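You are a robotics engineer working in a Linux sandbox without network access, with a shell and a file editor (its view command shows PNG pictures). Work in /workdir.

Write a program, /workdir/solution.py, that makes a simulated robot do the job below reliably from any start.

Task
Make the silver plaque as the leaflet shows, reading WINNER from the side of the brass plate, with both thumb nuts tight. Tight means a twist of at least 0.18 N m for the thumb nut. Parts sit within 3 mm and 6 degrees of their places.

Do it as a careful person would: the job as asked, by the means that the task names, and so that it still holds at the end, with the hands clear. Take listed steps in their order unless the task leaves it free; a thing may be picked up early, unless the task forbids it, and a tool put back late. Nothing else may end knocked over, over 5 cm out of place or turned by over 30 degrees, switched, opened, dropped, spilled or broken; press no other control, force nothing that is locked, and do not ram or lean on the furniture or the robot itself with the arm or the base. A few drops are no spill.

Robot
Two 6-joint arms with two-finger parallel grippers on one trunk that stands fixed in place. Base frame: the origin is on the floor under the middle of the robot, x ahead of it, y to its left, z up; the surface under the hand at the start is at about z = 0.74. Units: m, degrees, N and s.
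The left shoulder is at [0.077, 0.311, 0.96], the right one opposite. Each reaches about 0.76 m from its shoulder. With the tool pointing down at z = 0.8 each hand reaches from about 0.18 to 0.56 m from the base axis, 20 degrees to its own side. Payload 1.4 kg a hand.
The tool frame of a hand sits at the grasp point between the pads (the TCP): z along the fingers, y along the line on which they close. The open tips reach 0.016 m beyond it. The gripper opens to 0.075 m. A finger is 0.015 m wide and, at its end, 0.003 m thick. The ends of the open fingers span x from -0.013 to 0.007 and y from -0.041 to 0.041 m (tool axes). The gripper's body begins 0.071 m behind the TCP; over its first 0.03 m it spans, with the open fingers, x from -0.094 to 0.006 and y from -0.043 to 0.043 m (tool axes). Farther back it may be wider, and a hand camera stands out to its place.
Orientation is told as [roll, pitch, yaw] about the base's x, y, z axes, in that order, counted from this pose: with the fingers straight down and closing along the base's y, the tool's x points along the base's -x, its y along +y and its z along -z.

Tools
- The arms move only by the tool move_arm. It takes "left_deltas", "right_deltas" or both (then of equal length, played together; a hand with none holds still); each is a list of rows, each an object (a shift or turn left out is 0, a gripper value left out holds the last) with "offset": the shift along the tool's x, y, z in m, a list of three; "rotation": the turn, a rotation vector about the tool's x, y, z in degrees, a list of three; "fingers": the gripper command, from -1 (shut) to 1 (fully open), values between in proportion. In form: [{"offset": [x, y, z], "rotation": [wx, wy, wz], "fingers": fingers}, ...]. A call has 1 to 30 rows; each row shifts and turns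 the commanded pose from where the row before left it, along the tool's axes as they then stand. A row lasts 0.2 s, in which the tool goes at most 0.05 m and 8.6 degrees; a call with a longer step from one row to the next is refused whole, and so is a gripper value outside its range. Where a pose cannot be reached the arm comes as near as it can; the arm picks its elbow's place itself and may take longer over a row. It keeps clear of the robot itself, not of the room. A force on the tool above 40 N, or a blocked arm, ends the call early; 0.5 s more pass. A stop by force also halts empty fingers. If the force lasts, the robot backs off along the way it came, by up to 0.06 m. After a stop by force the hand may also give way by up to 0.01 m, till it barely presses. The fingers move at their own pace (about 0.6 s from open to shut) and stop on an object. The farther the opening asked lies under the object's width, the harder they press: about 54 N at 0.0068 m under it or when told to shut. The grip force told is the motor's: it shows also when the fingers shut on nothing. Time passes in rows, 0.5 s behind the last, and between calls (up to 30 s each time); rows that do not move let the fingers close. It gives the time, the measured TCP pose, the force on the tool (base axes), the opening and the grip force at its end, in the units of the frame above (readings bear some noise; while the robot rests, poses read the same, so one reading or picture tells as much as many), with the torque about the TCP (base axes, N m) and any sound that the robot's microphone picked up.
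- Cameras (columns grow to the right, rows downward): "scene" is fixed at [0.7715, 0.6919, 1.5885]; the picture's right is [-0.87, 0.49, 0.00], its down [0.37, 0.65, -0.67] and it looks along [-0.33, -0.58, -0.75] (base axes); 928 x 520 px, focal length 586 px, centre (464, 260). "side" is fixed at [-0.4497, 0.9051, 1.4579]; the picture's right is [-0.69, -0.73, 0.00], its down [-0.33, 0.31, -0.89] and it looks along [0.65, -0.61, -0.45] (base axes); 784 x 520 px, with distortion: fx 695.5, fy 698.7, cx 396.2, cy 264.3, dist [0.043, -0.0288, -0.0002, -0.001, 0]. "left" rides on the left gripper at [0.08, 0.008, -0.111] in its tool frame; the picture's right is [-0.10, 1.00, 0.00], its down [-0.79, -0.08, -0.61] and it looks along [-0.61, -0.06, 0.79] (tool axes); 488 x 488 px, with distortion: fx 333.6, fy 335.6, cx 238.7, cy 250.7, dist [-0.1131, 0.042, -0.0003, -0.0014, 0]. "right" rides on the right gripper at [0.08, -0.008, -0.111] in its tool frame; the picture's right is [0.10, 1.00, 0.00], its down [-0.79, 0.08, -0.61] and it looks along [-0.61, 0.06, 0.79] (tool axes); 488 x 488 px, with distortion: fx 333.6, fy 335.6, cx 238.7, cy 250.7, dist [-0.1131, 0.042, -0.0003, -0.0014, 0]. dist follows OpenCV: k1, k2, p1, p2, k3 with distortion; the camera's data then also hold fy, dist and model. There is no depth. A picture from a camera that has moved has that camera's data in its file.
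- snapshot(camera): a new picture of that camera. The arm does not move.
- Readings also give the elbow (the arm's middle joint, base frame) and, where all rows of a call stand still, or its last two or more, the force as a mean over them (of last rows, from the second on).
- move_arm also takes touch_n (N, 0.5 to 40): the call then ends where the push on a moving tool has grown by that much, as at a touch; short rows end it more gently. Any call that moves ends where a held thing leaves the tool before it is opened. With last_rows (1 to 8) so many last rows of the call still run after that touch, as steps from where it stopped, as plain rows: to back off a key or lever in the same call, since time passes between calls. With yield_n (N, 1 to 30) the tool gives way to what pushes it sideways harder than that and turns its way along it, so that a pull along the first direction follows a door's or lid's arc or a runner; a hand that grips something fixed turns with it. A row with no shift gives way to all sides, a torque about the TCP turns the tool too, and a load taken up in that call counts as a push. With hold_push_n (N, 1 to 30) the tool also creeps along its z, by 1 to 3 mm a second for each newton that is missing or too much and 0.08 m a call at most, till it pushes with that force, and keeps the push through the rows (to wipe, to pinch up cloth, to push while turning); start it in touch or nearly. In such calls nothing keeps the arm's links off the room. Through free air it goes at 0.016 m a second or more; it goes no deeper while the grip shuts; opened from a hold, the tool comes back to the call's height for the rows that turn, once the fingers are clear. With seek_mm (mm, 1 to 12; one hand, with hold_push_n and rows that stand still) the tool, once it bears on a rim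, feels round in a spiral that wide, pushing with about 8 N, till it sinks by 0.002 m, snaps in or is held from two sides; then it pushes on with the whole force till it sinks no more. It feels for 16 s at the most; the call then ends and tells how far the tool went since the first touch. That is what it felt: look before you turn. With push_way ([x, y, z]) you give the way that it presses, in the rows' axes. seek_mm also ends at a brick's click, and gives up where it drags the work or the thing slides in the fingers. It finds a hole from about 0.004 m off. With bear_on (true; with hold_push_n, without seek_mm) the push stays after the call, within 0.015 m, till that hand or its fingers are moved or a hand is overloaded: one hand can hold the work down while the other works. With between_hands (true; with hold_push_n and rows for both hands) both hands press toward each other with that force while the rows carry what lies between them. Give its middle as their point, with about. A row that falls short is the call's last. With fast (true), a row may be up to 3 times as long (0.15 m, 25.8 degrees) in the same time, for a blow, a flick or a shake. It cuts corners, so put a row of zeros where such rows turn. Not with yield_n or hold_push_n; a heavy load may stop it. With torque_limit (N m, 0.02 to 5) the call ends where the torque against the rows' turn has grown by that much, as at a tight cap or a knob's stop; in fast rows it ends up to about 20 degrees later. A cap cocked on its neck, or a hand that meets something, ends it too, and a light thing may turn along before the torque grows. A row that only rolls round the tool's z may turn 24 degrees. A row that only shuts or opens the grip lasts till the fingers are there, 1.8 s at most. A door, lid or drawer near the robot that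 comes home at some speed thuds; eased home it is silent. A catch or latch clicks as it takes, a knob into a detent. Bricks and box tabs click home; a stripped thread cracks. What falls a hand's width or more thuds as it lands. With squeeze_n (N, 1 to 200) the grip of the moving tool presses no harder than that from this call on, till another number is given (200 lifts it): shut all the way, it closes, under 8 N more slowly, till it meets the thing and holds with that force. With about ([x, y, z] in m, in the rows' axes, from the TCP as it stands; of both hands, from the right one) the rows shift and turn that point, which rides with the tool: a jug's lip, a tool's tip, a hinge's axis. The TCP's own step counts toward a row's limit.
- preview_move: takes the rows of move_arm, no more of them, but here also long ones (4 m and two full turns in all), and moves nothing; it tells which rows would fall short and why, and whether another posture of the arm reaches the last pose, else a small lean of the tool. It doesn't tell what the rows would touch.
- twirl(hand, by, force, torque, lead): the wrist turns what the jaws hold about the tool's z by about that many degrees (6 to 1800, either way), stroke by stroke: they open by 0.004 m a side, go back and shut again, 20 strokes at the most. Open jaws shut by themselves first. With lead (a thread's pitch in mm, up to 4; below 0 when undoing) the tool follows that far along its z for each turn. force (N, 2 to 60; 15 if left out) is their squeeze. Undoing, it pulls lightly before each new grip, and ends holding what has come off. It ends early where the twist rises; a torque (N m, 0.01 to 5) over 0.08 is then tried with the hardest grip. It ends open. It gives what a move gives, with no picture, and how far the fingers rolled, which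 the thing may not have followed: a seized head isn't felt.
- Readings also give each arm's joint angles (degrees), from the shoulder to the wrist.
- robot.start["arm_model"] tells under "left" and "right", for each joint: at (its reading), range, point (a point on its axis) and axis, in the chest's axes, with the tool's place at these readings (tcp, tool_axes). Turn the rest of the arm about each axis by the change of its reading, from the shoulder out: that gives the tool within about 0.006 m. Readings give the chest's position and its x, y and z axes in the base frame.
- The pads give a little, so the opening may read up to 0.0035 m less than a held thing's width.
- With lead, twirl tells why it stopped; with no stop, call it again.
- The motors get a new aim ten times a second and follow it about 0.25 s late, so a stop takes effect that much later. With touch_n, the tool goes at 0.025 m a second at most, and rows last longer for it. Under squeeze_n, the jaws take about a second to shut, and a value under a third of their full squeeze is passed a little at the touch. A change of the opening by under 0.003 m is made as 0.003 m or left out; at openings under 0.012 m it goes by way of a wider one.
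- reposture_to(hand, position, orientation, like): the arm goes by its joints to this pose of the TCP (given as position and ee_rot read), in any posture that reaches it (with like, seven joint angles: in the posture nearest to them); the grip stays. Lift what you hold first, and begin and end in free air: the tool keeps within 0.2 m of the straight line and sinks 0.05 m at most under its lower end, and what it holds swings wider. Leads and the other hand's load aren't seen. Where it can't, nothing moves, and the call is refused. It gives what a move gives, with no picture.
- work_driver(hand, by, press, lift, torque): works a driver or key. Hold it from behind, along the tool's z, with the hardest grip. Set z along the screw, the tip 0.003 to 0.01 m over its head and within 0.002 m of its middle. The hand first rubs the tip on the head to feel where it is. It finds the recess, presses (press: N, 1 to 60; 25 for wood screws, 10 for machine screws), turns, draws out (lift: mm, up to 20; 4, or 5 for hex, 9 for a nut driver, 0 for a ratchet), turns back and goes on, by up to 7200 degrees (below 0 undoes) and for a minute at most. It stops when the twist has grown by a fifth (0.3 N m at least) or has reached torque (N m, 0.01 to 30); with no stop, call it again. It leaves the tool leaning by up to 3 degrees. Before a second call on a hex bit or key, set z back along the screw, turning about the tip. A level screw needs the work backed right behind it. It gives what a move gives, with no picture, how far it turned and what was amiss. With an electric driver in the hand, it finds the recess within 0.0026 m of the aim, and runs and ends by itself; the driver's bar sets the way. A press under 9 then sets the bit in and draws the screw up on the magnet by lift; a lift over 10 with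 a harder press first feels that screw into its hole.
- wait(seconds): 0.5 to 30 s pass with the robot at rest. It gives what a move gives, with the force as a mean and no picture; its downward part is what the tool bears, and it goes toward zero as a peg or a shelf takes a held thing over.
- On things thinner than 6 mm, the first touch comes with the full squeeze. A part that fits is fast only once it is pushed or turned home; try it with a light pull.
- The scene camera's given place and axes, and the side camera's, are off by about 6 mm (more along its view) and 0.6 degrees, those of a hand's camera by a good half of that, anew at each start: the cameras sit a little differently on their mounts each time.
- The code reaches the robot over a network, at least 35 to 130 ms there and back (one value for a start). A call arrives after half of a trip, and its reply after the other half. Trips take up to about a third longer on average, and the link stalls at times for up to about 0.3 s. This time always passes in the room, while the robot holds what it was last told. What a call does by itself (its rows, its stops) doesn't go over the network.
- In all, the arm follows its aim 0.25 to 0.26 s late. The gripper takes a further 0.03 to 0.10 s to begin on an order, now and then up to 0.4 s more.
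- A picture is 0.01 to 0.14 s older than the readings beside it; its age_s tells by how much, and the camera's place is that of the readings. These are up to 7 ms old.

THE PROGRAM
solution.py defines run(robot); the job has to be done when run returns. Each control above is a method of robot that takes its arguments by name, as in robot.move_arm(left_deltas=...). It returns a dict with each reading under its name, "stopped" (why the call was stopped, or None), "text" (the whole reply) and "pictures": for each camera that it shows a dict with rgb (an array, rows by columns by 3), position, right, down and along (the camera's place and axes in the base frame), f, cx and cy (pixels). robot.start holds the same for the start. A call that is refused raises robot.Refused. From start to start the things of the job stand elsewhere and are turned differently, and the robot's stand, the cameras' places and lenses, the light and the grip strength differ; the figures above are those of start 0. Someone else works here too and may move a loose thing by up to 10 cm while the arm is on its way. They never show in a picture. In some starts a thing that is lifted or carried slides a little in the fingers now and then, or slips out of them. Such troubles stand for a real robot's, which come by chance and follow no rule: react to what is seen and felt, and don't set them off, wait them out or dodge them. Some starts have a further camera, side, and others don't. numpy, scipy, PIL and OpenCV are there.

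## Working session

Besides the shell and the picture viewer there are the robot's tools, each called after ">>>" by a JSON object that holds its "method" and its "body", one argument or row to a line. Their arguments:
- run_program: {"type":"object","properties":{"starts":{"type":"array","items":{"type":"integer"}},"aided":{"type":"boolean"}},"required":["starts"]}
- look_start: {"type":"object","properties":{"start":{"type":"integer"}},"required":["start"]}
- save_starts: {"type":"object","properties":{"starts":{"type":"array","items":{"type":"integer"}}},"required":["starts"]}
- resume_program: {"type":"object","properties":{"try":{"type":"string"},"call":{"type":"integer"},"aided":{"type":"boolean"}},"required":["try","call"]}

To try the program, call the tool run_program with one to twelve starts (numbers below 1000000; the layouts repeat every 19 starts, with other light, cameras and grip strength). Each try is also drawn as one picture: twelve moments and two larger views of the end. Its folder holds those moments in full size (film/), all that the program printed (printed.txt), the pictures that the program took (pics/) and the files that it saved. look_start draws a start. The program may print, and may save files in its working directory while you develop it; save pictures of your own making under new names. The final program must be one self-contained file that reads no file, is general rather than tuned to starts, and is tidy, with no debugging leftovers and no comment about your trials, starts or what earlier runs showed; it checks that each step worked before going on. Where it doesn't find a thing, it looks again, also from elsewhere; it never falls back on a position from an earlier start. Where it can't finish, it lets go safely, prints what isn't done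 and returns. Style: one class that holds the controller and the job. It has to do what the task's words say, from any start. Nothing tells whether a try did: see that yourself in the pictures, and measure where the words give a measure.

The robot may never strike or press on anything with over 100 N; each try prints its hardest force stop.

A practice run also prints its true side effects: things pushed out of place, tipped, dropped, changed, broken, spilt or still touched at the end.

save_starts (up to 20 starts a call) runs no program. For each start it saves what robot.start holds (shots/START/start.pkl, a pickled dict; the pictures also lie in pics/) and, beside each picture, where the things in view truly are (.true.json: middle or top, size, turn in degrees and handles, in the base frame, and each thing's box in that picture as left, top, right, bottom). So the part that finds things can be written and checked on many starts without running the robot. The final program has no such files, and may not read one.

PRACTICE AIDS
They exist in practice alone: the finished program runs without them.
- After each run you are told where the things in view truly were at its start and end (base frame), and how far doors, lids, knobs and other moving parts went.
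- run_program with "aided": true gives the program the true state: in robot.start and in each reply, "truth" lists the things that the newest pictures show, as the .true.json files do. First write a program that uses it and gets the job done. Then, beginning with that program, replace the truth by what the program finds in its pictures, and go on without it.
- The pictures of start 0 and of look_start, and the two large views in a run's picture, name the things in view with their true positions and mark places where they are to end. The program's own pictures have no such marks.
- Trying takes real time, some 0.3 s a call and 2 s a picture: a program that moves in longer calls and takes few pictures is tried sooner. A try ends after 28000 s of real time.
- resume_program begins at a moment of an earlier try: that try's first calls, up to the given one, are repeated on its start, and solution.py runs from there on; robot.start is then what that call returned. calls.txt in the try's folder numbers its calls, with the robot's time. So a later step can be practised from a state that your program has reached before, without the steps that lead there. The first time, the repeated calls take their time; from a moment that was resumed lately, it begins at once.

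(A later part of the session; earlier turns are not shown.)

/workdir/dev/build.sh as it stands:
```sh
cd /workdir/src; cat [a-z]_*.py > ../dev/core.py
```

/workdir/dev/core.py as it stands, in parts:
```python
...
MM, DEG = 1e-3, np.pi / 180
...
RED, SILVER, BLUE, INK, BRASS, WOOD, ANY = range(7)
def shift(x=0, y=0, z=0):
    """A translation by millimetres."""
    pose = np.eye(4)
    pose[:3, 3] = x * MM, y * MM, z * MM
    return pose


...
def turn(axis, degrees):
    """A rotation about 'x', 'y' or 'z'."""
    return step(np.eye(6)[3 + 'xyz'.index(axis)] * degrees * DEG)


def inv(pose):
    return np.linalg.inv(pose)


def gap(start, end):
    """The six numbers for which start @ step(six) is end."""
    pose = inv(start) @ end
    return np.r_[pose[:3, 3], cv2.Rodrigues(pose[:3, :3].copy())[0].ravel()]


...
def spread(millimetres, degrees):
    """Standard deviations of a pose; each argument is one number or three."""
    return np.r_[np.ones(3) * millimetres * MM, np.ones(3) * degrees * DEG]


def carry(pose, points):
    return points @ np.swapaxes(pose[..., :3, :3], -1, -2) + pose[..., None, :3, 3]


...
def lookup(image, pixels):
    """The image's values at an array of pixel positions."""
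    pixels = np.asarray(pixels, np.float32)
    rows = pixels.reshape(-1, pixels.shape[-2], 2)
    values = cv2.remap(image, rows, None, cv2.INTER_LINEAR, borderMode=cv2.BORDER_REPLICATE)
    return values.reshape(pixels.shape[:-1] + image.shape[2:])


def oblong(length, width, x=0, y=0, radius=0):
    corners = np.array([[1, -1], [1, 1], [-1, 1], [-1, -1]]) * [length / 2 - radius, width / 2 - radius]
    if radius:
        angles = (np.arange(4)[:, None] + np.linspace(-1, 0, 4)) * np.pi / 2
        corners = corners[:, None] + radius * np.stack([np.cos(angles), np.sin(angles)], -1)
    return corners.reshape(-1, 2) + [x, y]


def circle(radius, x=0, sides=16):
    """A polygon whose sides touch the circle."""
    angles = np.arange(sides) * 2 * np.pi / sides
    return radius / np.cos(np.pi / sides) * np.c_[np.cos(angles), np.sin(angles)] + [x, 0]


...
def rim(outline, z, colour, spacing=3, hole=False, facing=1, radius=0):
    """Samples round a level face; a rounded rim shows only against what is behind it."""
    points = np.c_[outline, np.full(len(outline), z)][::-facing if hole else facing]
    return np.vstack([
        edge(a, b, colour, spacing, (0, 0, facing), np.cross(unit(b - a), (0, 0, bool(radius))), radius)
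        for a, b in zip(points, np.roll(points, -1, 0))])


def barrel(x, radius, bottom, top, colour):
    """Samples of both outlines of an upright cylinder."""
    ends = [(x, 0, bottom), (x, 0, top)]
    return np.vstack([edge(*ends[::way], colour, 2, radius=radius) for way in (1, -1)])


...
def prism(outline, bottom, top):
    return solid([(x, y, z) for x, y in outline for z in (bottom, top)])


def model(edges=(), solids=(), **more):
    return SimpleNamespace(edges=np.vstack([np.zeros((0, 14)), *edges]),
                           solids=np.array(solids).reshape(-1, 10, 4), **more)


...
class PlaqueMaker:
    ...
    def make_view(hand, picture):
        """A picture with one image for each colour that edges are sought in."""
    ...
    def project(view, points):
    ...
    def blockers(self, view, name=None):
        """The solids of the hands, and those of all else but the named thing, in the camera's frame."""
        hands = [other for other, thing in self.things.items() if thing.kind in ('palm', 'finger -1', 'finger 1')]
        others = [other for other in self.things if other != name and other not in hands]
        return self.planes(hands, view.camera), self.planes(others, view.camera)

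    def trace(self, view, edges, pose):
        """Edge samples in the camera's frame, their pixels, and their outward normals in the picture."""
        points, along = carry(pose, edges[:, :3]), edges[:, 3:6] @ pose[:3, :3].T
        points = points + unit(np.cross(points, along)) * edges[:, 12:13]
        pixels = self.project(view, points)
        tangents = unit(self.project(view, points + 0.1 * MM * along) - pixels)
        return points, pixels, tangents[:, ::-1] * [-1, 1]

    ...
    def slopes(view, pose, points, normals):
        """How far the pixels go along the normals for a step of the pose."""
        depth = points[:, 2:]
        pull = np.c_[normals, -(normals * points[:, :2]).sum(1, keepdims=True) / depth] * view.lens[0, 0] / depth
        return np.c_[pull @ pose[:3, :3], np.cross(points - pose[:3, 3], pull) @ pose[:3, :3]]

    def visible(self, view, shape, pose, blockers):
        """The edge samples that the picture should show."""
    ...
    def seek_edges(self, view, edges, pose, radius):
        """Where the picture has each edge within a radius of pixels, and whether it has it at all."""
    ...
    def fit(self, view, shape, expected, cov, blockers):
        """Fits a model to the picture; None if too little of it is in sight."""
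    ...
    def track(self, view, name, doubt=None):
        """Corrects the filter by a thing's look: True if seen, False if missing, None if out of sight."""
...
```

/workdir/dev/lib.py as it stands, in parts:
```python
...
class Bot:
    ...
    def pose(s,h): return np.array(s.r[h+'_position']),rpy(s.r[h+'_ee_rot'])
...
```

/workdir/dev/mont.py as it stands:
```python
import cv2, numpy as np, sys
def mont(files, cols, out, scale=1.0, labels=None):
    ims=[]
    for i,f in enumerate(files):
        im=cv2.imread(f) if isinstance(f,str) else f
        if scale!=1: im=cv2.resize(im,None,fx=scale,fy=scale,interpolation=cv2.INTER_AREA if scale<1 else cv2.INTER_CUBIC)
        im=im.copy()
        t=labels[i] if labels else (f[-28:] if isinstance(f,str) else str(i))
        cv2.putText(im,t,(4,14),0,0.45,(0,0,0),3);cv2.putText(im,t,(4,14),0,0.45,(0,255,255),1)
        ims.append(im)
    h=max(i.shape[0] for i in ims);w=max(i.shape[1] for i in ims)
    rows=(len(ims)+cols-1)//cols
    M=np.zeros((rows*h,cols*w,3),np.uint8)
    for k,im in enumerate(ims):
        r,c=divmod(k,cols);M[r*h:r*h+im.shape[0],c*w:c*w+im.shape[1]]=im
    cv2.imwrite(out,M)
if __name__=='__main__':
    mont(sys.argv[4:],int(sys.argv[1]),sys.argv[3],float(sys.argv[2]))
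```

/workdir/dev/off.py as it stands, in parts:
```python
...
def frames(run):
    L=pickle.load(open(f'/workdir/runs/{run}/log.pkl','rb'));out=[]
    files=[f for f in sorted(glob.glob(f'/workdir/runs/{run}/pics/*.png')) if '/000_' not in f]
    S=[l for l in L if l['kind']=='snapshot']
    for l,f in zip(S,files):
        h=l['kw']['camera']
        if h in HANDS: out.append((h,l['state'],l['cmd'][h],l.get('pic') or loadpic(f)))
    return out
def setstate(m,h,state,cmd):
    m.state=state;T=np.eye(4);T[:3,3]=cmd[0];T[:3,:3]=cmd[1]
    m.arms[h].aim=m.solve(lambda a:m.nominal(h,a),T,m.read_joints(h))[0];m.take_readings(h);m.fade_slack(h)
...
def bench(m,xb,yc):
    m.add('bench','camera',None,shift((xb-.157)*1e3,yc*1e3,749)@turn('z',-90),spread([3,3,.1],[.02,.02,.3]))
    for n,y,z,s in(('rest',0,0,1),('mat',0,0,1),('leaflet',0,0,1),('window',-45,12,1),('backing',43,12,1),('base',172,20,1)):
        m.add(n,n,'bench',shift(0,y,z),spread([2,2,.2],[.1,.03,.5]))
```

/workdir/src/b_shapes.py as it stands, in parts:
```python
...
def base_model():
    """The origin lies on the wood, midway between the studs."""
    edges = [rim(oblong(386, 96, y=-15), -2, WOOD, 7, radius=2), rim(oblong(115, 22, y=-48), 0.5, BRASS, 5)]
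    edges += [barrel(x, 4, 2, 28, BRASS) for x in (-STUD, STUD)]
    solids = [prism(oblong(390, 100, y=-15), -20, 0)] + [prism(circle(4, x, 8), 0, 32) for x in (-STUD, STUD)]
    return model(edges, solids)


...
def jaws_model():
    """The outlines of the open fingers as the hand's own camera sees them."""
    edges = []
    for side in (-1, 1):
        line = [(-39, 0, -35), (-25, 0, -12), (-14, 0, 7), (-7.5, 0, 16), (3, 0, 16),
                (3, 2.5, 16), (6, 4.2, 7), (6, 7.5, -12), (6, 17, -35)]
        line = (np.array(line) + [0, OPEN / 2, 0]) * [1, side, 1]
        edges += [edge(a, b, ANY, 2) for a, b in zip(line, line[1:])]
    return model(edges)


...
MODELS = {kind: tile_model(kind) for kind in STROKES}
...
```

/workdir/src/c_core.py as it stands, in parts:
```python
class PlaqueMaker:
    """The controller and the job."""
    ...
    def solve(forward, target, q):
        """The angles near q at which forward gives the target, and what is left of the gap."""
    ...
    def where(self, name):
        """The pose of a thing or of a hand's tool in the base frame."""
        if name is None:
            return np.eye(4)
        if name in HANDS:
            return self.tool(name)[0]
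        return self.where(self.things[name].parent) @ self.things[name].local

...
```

View /workdir/tmp/a.png

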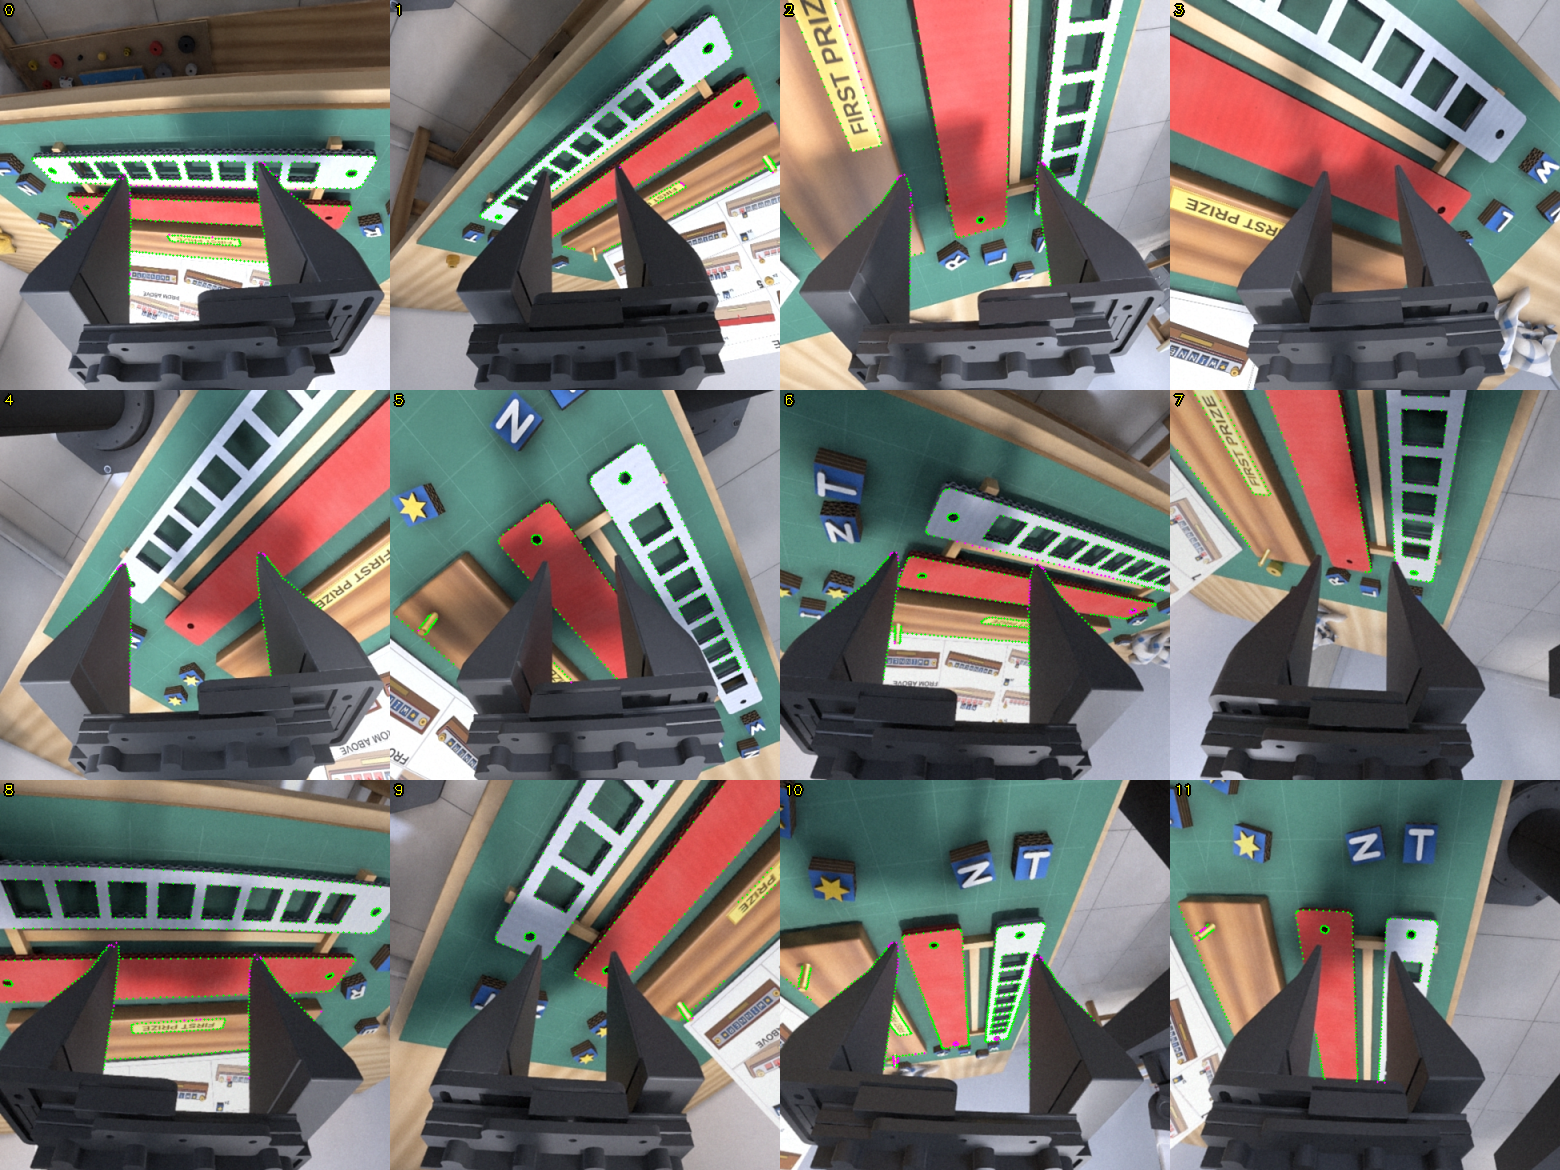

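```bash
cd /workdir; cat > tmp/t3.py <<'E'
import sys; sys.path.insert(0,'dev')
from off import *
def calib(run,s,xb,yc):
    st=pickle.load(open(f'shots/{s}/start.pkl','rb'))
    m=PlaqueMaker(SimpleNamespace(start=st));bench(m,xb,yc);F=frames(run);out=[]
    P0=m.cov.copy()
    for rnd in range(3):
        if rnd==1: m.cov=P0.copy()
        for h,state,cmd,pic in F:
            setstate(m,h,state,cmd);v=m.make_view(h,pic)
            for n in (h+' jaws','backing','window'):
                if 'jaws' in n and m.arms[h].opening<74.5: continue
                m.track(v,n)
            if rnd==2: out.append((h,state,cmd,pic,m.where(v.camera),m.things[v.camera].local.copy()))
    return m,out
if __name__=='__main__':
    m,out=calib('004_start10',10,.572,.165)
    print([(n,m.things[n].local[:3,3]/MM) for n in ('backing','window')])
    rows={}
    for h,state,cmd,pic,C,mount in out:
        setstate(m,h,state,cmd);v=m.make_view(h,pic)
        for n in ('base','backing','window',h+' jaws'):
            if 'jaws' in n and m.arms[h].opening<74.5: continue
            Z=inv(mount) if 'jaws' in n else inv(C)@m.where(n);b=m.blockers(v,n)
            if 'jaws' in n:b=b[0][:0],b[1][:0]
            E=m.visible(v,m.things[n].model,Z,b)
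            if len(E)<3: continue
            t,nn,f=m.seek_edges(v,E,Z,3);X,px,_=m.trace(v,E,Z);e=((t-px)*nn).sum(1);J=m.slopes(v,Z,X,nn)[:,:3]
            for a,ee,j,ff in zip(E,e,J,f):
                if not ff: continue
                if 'jaws' in n: key=('jaws',tuple(np.round([a[0]/MM,abs(a[1])/MM-37.5,a[2]/MM]).tolist()),0)
                elif n=='base':
                    key=(n,int(a[13]),'stud %d'%np.sign(a[0]) if a[12]>3e-3 else tuple(np.round(a[3:6]).astype(int).tolist()))
                else: key=(n,0,tuple(np.round(a[3:6]).astype(int).tolist())+((int(abs(a[0])>.18 or abs(a[1])>.022),))) if abs(a[3:6]).max()>.999 else None
                if key: rows.setdefault(key,[]).append((ee,*j,1))
    for k in sorted(rows,key=str):
        A=np.array(rows[k]);e=A[:,0];J=A[:,1:]*[MM,MM,MM,1]
        if k[0]=='jaws': print(k[1],round(float(np.median(e)),1),end='; ');continue
        w=np.ones(len(e))
        for _ in range(8): x=np.linalg.solve(J.T*w@J+1e-2*np.eye(4),J.T*w@e);r=e-J@x;w=1/(1+(r/.4)**2)
        print(k,len(e),'dx dy dz bloom',x,'mad',np.median(abs(r)).round(2))
E
timeout 300 python tmp/t3.py
```

```text
[('backing', array([ 1.37, 43.48, 11.93])), ('window', array([  0.88, -44.46,  12.04]))]
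('backing', 0, (-1, 0, 0, 1)) 2304 dx dy dz bloom [ 4.24  0.24  0.03 -0.06] mad 0.13
('backing', 0, (0, -1, 0, 1)) 224 dx dy dz bloom [-1.5  -1.22 -0.22  0.03] mad 0.27
('backing', 0, (0, 1, 0, 1)) 276 dx dy dz bloom [ -1.08 -10.69  -0.64   0.05] mad 0.38
('backing', 0, (1, 0, 0, 1)) 2486 dx dy dz bloom [-0.71  0.23  0.03  0.09] mad 0.19
('base', 4, 'stud -1') 542 dx dy dz bloom [ 0.22  1.16  7.77 -0.01] mad 0.51
('base', 4, 'stud 1') 696 dx dy dz bloom [ 0.93 -0.37 -6.2  -0.33] mad 0.57
('base', 4, (-1, 0, 0)) 944 dx dy dz bloom [-0.98  0.07  2.96  1.45] mad 0.16
('base', 4, (0, -1, 0)) 135 dx dy dz bloom [ 0.03  3.9   3.98 -0.38] mad 0.33
('base', 4, (0, 1, 0)) 164 dx dy dz bloom [-1.25 -4.94  3.93  0.87] mad 0.4
('base', 4, (1, 0, 0)) 1039 dx dy dz bloom [-0.54  0.88  3.27 -0.23] mad 0.26
('base', 5, (-1, 0, 0)) 1486 dx dy dz bloom [-7.49 -0.29  3.66  0.16] mad 0.21
('base', 5, (0, -1, 0)) 251 dx dy dz bloom [ 0.    1.46  4.13 -1.17] mad 0.21
('base', 5, (0, 1, 0)) 134 dx dy dz bloom [ 0.78 -4.06  2.51  0.02] mad 0.21
(-0.0, 0.0, 16.0) 0.1; (-10.0, 0.0, 12.0) 0.3; (-11.0, 0.0, 11.0) 0.2; (-12.0, 0.0, 9.0) -0.2; (-13.0, 0.0, 8.0) -0.4; (-14.0, 0.0, 6.0) 0.1; (-16.0, 0.0, 3.0) -0.0; (-16.0, 0.0, 4.0) 0.1; (-18.0, 0.0, -1.0) -0.0; (-18.0, 0.0, 1.0) 0.1; (-2.0, 0.0, 16.0) 0.2; (-20.0, 0.0, -2.0) 0.0; (-20.0, 0.0, -4.0) -0.0; (-22.0, 0.0, -6.0) -0.0; (-22.0, 0.0, -8.0) -0.0; (-24.0, 0.0, -11.0) -0.0; (-24.0, 0.0, -9.0) -0.0; (-26.0, 0.0, -13.0) 0.0; (-27.0, 0.0, -15.0) 0.1; (-28.0, 0.0, -16.0) -0.0; (-29.0, 0.0, -18.0) -0.1; (-30.0, 0.0, -20.0) -0.1; (-31.0, 0.0, -22.0) -0.0; (-32.0, 0.0, -24.0) 0.1; (-33.0, 0.0, -25.0) 0.1; (-34.0, 0.0, -27.0) 0.0; (-35.0, 0.0, -29.0) -0.0; (-36.0, 0.0, -31.0) 0.1; (-37.0, 0.0, -32.0) 0.1; (-38.0, 0.0, -34.0) 0.1; (-4.0, 0.0, 16.0) 0.4; (-6.0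, 0.0, 16.0) -0.3; (-8.0, 0.0, 15.0) 0.5; (-9.0, 0.0, 14.0) -0.4; (2.0, 0.0, 16.0) -0.1; (3.0, 1.0, 16.0) -0.9; (3.0, 3.0, 15.0) -2.6; (4.0, 3.0, 12.0) 1.2; (4.0, 3.0, 13.0) 1.0; (5.0, 4.0, 10.0) 0.6; (6.0, 10.0, -19.0) -0.1; (6.0, 11.0, -21.0) -0.0; (6.0, 12.0, -23.0) 0.0; (6.0, 13.0, -24.0) -0.0; (6.0, 13.0, -26.0) -0.0; (6.0, 14.0, -28.0) 0.0; (6.0, 15.0, -30.0) 0.1; (6.0, 16.0, -32.0) 0.0; (6.0, 17.0, -34.0) 0.1; (6.0, 4.0, 6.0) 0.0; (6.0, 4.0, 8.0) 0.0; (6.0, 5.0, 0.0) 0.1; (6.0, 5.0, 2.0) 0.1; (6.0, 5.0, 4.0) 0.1; (6.0, 6.0, -2.0) 0.0; (6.0, 6.0, -3.0) -0.1; (6.0, 6.0, -5.0) 0.0; (6.0, 7.0, -11.0) 0.0; (6.0, 7.0, -7.0) 0.1; (6.0, 7.0, -9.0) -0.0; (6.0, 8.0, -13.0) 0.0; (6.0, 9.0, -15.0) -0.1; (6.0, 9.0, -17.0) -0.0; ('window', 0, (-1, 0, 0, 0)) 1533 dx dy dz bloom [-1.92  0.2   0.06  0.01] mad 0.13
('window', 0, (-1, 0, 0, 1)) 2339 dx dy dz bloom [-3.92  0.19  0.01  0.02] mad 0.15
('window', 0, (0, -1, 0, 0)) 1537 dx dy dz bloom [-1.18 -3.96 -0.15  0.01] mad 0.32
('window', 0, (0, -1, 0, 1)) 183 dx dy dz bloom [-1.68  3.9  -0.02 -0.24] mad 0.24
('window', 0, (0, 1, 0, 0)) 1539 dx dy dz bloom [-1.28 -3.65 -0.23  0.1 ] mad 0.34
('window', 0, (0, 1, 0, 1)) 214 dx dy dz bloom [-1.21 -4.49 -0.49  0.35] mad 0.59
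('window', 0, (1, 0, 0, 0)) 1546 dx dy dz bloom [-2.99  0.21 -0.1   0.01] mad 0.14
('window', 0, (1, 0, 0, 1)) 2274 dx dy dz bloom [-2.19  0.15 -0.02 -0.05] mad 0.15
```

```bash
cd /workdir; sed -i "s/('base',172,20,1)/('base',172,24,1)/" dev/off.py; python - <<'E'
p='/workdir/src/b_shapes.py';s=open(p).read()
s=s.replace("barrel(x, 4, 2, 28, BRASS)","barrel(x, 4, 2, 24, BRASS)").replace("y=-15), -20, 0)] + [prism(circle(4, x, 8), 0, 32)","y=-15), -24, 0)] + [prism(circle(4, x, 8), 0, 28)").replace("oblong(115, 22, y=-48)","oblong(119, 22, y=-48)").replace("(3, 2.5, 16), (6, 4.2, 7)","(3, 1.9, 16), (3.3, 3, 14.5), (6, 4.2, 7)")
open(p,'w').write(s)
E
sh dev/build.sh; cat > tmp/t4.py <<'E'
import sys; sys.path.insert(0,'dev'); sys.path.insert(0,'tmp')
from t3 import *
from scipy.optimize import least_squares
def ortho(m,v,C,T,w,h,res):
    X,Y=np.meshgrid(np.arange(-w/2,w/2+1e-6,res),np.arange(h/2,-h/2-1e-6,-res));P=np.stack([X,Y,0*X],-1)*MM
    return lookup(v.rgb,m.project(v,carry(inv(C)@T,P.reshape(-1,3))).reshape(*X.shape,2))[...,::-1].astype(np.uint8)
m,out=calib('004_start10',10,.572,.165)
ims=[]
# stud tips and base corners, rectified at several heights
for z,pt,w in ((0,(0,-48),(140,40)),):
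  acc=[]
  for h,state,cmd,pic,C,mount in out:
    setstate(m,h,state,cmd);v=m.make_view(h,pic);Z=inv(C)@m.where('base')
    E=m.visible(v,model([rim(oblong(119,22,y=-48),0,BRASS,5)]),Z,m.blockers(v,'base'))
    if len(E)>=54: ims.append(ortho(m,v,C,m.where('base')@shift(*pt,z),*w,.2))
print(len(ims));mont(ims[:8],2,'tmp/a.png')
obs=[]
for h,state,cmd,pic,C,mount in out:
    setstate(m,h,state,cmd);v=m.make_view(h,pic);Z=inv(C)@m.where('base')
    E=m.visible(v,MODELS['base'],Z,m.blockers(v,'base'))
    if len(E)<3: continue
    t,nn,f=m.seek_edges(v,E,Z,3);obs.append((v,Z,E[f],t[f],nn[f]))
names='dx dy far woodz half r plx ply plw plh plz sx sy sr'.split()
def res(x):
    u=dict(zip(names,x*MM));o=[]
    for v,Z,E,t,nn in obs:
        E=E.copy();wood=E[:,13]==WOOD;stud=E[:,12]>3e-3;pl=~wood&~stud;N=np.cross(E[:,3:6],[0,0,1])
        E[wood,0]+=N[wood,0]*u['half']+u['dx'];E[wood,1]+=u['far'];E[wood,2]+=u['woodz'];E[wood,12]+=u['r'];E[wood,:3]-=(N[wood]+[0,0,1])*u['r']
        E[pl,:3]+=N[pl]*[u['plw'],u['plh'],0]+[u['plx'],u['ply'],u['plz']]
        E[stud,0]+=u['dx']+np.sign(E[stud,0])*u['sx'];E[stud,1]+=u['sy'];E[stud,12]+=u['sr']
        o.append(((m.trace(v,E,Z)[1]-t)*nn).sum(1))
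    return np.r_[np.concatenate(o),x*.05]
r=least_squares(res,np.zeros(len(names)),loss='cauchy',f_scale=.4,diff_step=None,x_scale=1,max_nfev=15)
print(dict(zip(names,r.x.round(2).tolist())),np.median(abs(r.fun)),[(n,m.things[n].local[:3,3]/MM) for n in ('backing','window')])
E
timeout 300 python tmp/t4.py
```

```text
16
{'dx': 0.52, 'dy': 0.0, 'far': 1.96, 'woodz': 0.5, 'half': 0.63, 'r': 4.62, 'plx': 0.12, 'ply': 0.96, 'plw': -2.25, 'plh': 0.14, 'plz': 0.23, 'sx': 0.41, 'sy': 0.12, 'sr': -0.29} 0.30823430304701827 [('backing', array([ 1.37, 43.49, 11.92])), ('window', array([  0.88, -44.45,  12.04]))]
```

View /workdir/tmp/a.png

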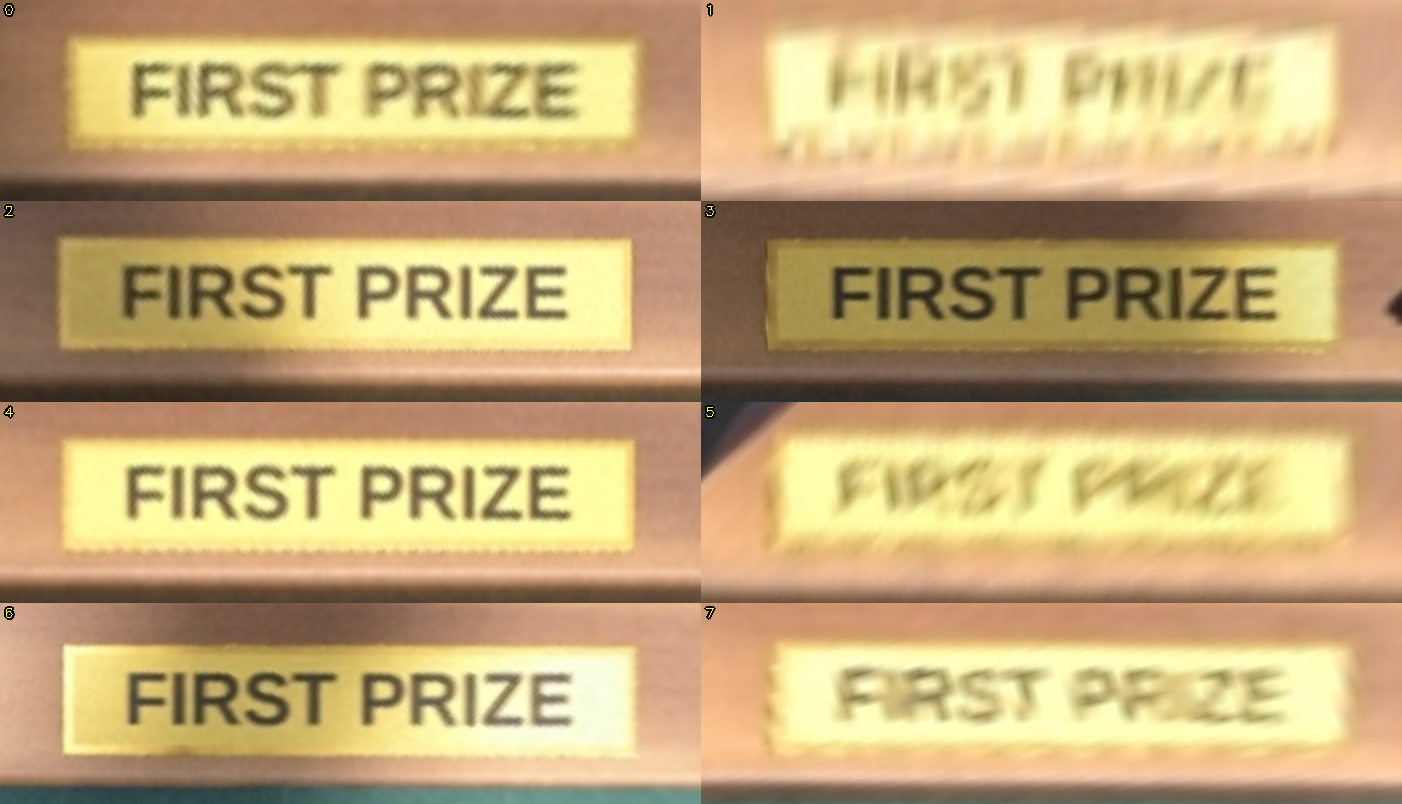

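```bash
cd /workdir; python - <<'E'
p='/workdir/src/b_shapes.py';s=open(p).read()
s=s.replace("rim(oblong(386, 96, y=-15), -2, WOOD, 7, radius=2), rim(oblong(119, 22, y=-48), 0.5, BRASS, 5)","rim(oblong(382, 92, y=-14), -4, WOOD, 7, radius=4), rim(oblong(114.4, 22.2, y=-47.3), 0.7, BRASS, 5)").replace("barrel(x, 4, 2, 24","barrel(x, 3.8, 2, 24").replace("oblong(390, 100, y=-15)","oblong(390, 100, y=-14)")
open(p,'w').write(s)
E
sh dev/build.sh; sed -i 's/^ims=\[\]$/ims=[];import sys/' tmp/t4.py; sed -i "s/\[(n,m.things/r.x[5]*0,[(n,m.things/; s/return np.r_\[np.concatenate(o),x\*.05\]/return np.r_[np.concatenate(o),x*.05,x[5]*30]/; s/E\[:,12\]>3e-3;pl/(E[:,12]>3e-3)\&~wood;pl/" tmp/t4.py; timeout 200 python tmp/t4.py
cat > tmp/t5.py <<'E'
import sys; sys.path.insert(0,'dev'); sys.path.insert(0,'tmp')
from t3 import *
def ortho(m,v,Z,w,h,res):
    X,Y=np.meshgrid(np.arange(-w/2,w/2+1e-6,res),np.arange(h/2,-h/2-1e-6,-res));P=np.stack([X,Y,0*X],-1)*MM
    return lookup(v.rgb,m.project(v,carry(Z,P.reshape(-1,3))).reshape(*X.shape,2))[...,::-1]
m,out=calib('003_start0',0,.572,.065)
L=pickle.load(open('tmp/layouts.pkl','rb'))[0][1];acc={}
blank=model([rim(oblong(26,30),16,BLUE,2)])
for t in L:
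    if 'tile' not in t['name'] or t['tilt']: continue
    k=t['name'].split()[-2];T=shift(t['centre'][0]*1e3,t['centre'][1]*1e3,749)@turn('z',t['yaw'])
    for h,state,cmd,pic,C,mount in out:
        setstate(m,h,state,cmd);v=m.make_view(h,pic);Z=inv(C)@T
        if np.linalg.norm(Z[:3,3])>.23 : continue
        r=m.fit(v,blank,Z,np.diag(spread([3,3,1.5],[.7,.7,2])**2),m.blockers(v))
        if r and r.count>40:
            acc.setdefault(k,[]).append(ortho(m,v,r.pose@shift(z=20),32,32,.08));print(k,h,r.count,gap(Z,r.pose)/spread(1,1))
ims=[]
for k,a in acc.items():
    im=np.mean(a,0).astype(np.uint8)
    for g in range(-14,15,2):
        c=int((g+16)/.08);col=(0,255,255) if g%10==0 else (0,130,130);cv2.line(im,(c,0),(c,400),col,1);cv2.line(im,(0,c),(400,c),col,1)
    ims.append(im)
mont(ims,4,'tmp/a.png',labels=[f'{k} {len(a)}' for k,a in acc.items()]);pickle.dump(acc,open('tmp/letters.pkl','wb'))
E
timeout 200 python tmp/t5.py
```

```text
16
{'dx': 0.5, 'dy': 0.0, 'far': -0.15, 'woodz': 0.08, 'half': -0.58, 'r': -0.0, 'plx': 0.09, 'ply': 0.3, 'plw': -0.09, 'plh': 0.04, 'plz': 0.02, 'sx': 0.41, 'sy': 0.11, 'sr': -0.1} 0.30617654027415797 -0.0 [('backing', array([ 1.37, 43.49, 11.92])), ('window', array([  0.88, -44.45,  12.04]))]
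star right 44 [ 3.52 -4.    1.78  0.11 -0.1  -0.03]
star right 53 [ 3.54 -3.19  1.56  0.05 -0.16  0.14]
star right 42 [ 3.39 -2.82  1.12  0.2  -0.04  0.2 ]
star right 47 [ 6.45 -3.33  0.22  0.18 -0.12 -0.03]
w left 50 [-0.28 -4.22  0.77  0.04 -0.14  0.19]
i right 56 [ 1.88 -4.97 -1.29  0.91  0.26  0.44]
i right 56 [ 0.57 -5.79 -0.95  0.56 -0.15  0.71]
n left 44 [-1.9   4.89 -0.88  0.16  0.67 -2.71]
n left 43 [ -0.51   4.6   -0.33   0.05   0.78 -10.46]
n right 56 [5.05 1.42 1.35 0.07 0.33 0.05]
n right 56 [ 4.51  2.12  0.54  0.35 -0.03  0.18]
n right 53 [ 4.3   1.82  0.52  0.86 -0.02  0.32]
n right 56 [ 4.38  1.69  1.23  0.26 -0.2   0.06]
e left 56 [ 5.02 -0.08  0.61  0.85 -0.88 -0.66]
e left 56 [ 3.91 -0.72  0.5  -0.19 -0.02 -0.24]
r left 55 [ 0.29 -4.01 -0.43 -0.44 -0.21  0.25]
r left 56 [-0.45 -4.11 -0.26 -0.66 -0.17  0.04]
t right 55 [-2.    4.56  0.27  0.03  0.38  0.19]
t right 54 [-0.43  6.25  0.64 -0.15 -0.25  0.23]
l left 55 [ 4.   -0.6   0.74  0.07 -0.09  0.27]
l left 55 [ 3.78 -0.76  1.02 -0.3   0.1   0.31]
l left 56 [ 4.48 -0.58  0.95  0.12  0.15  0.22]
```

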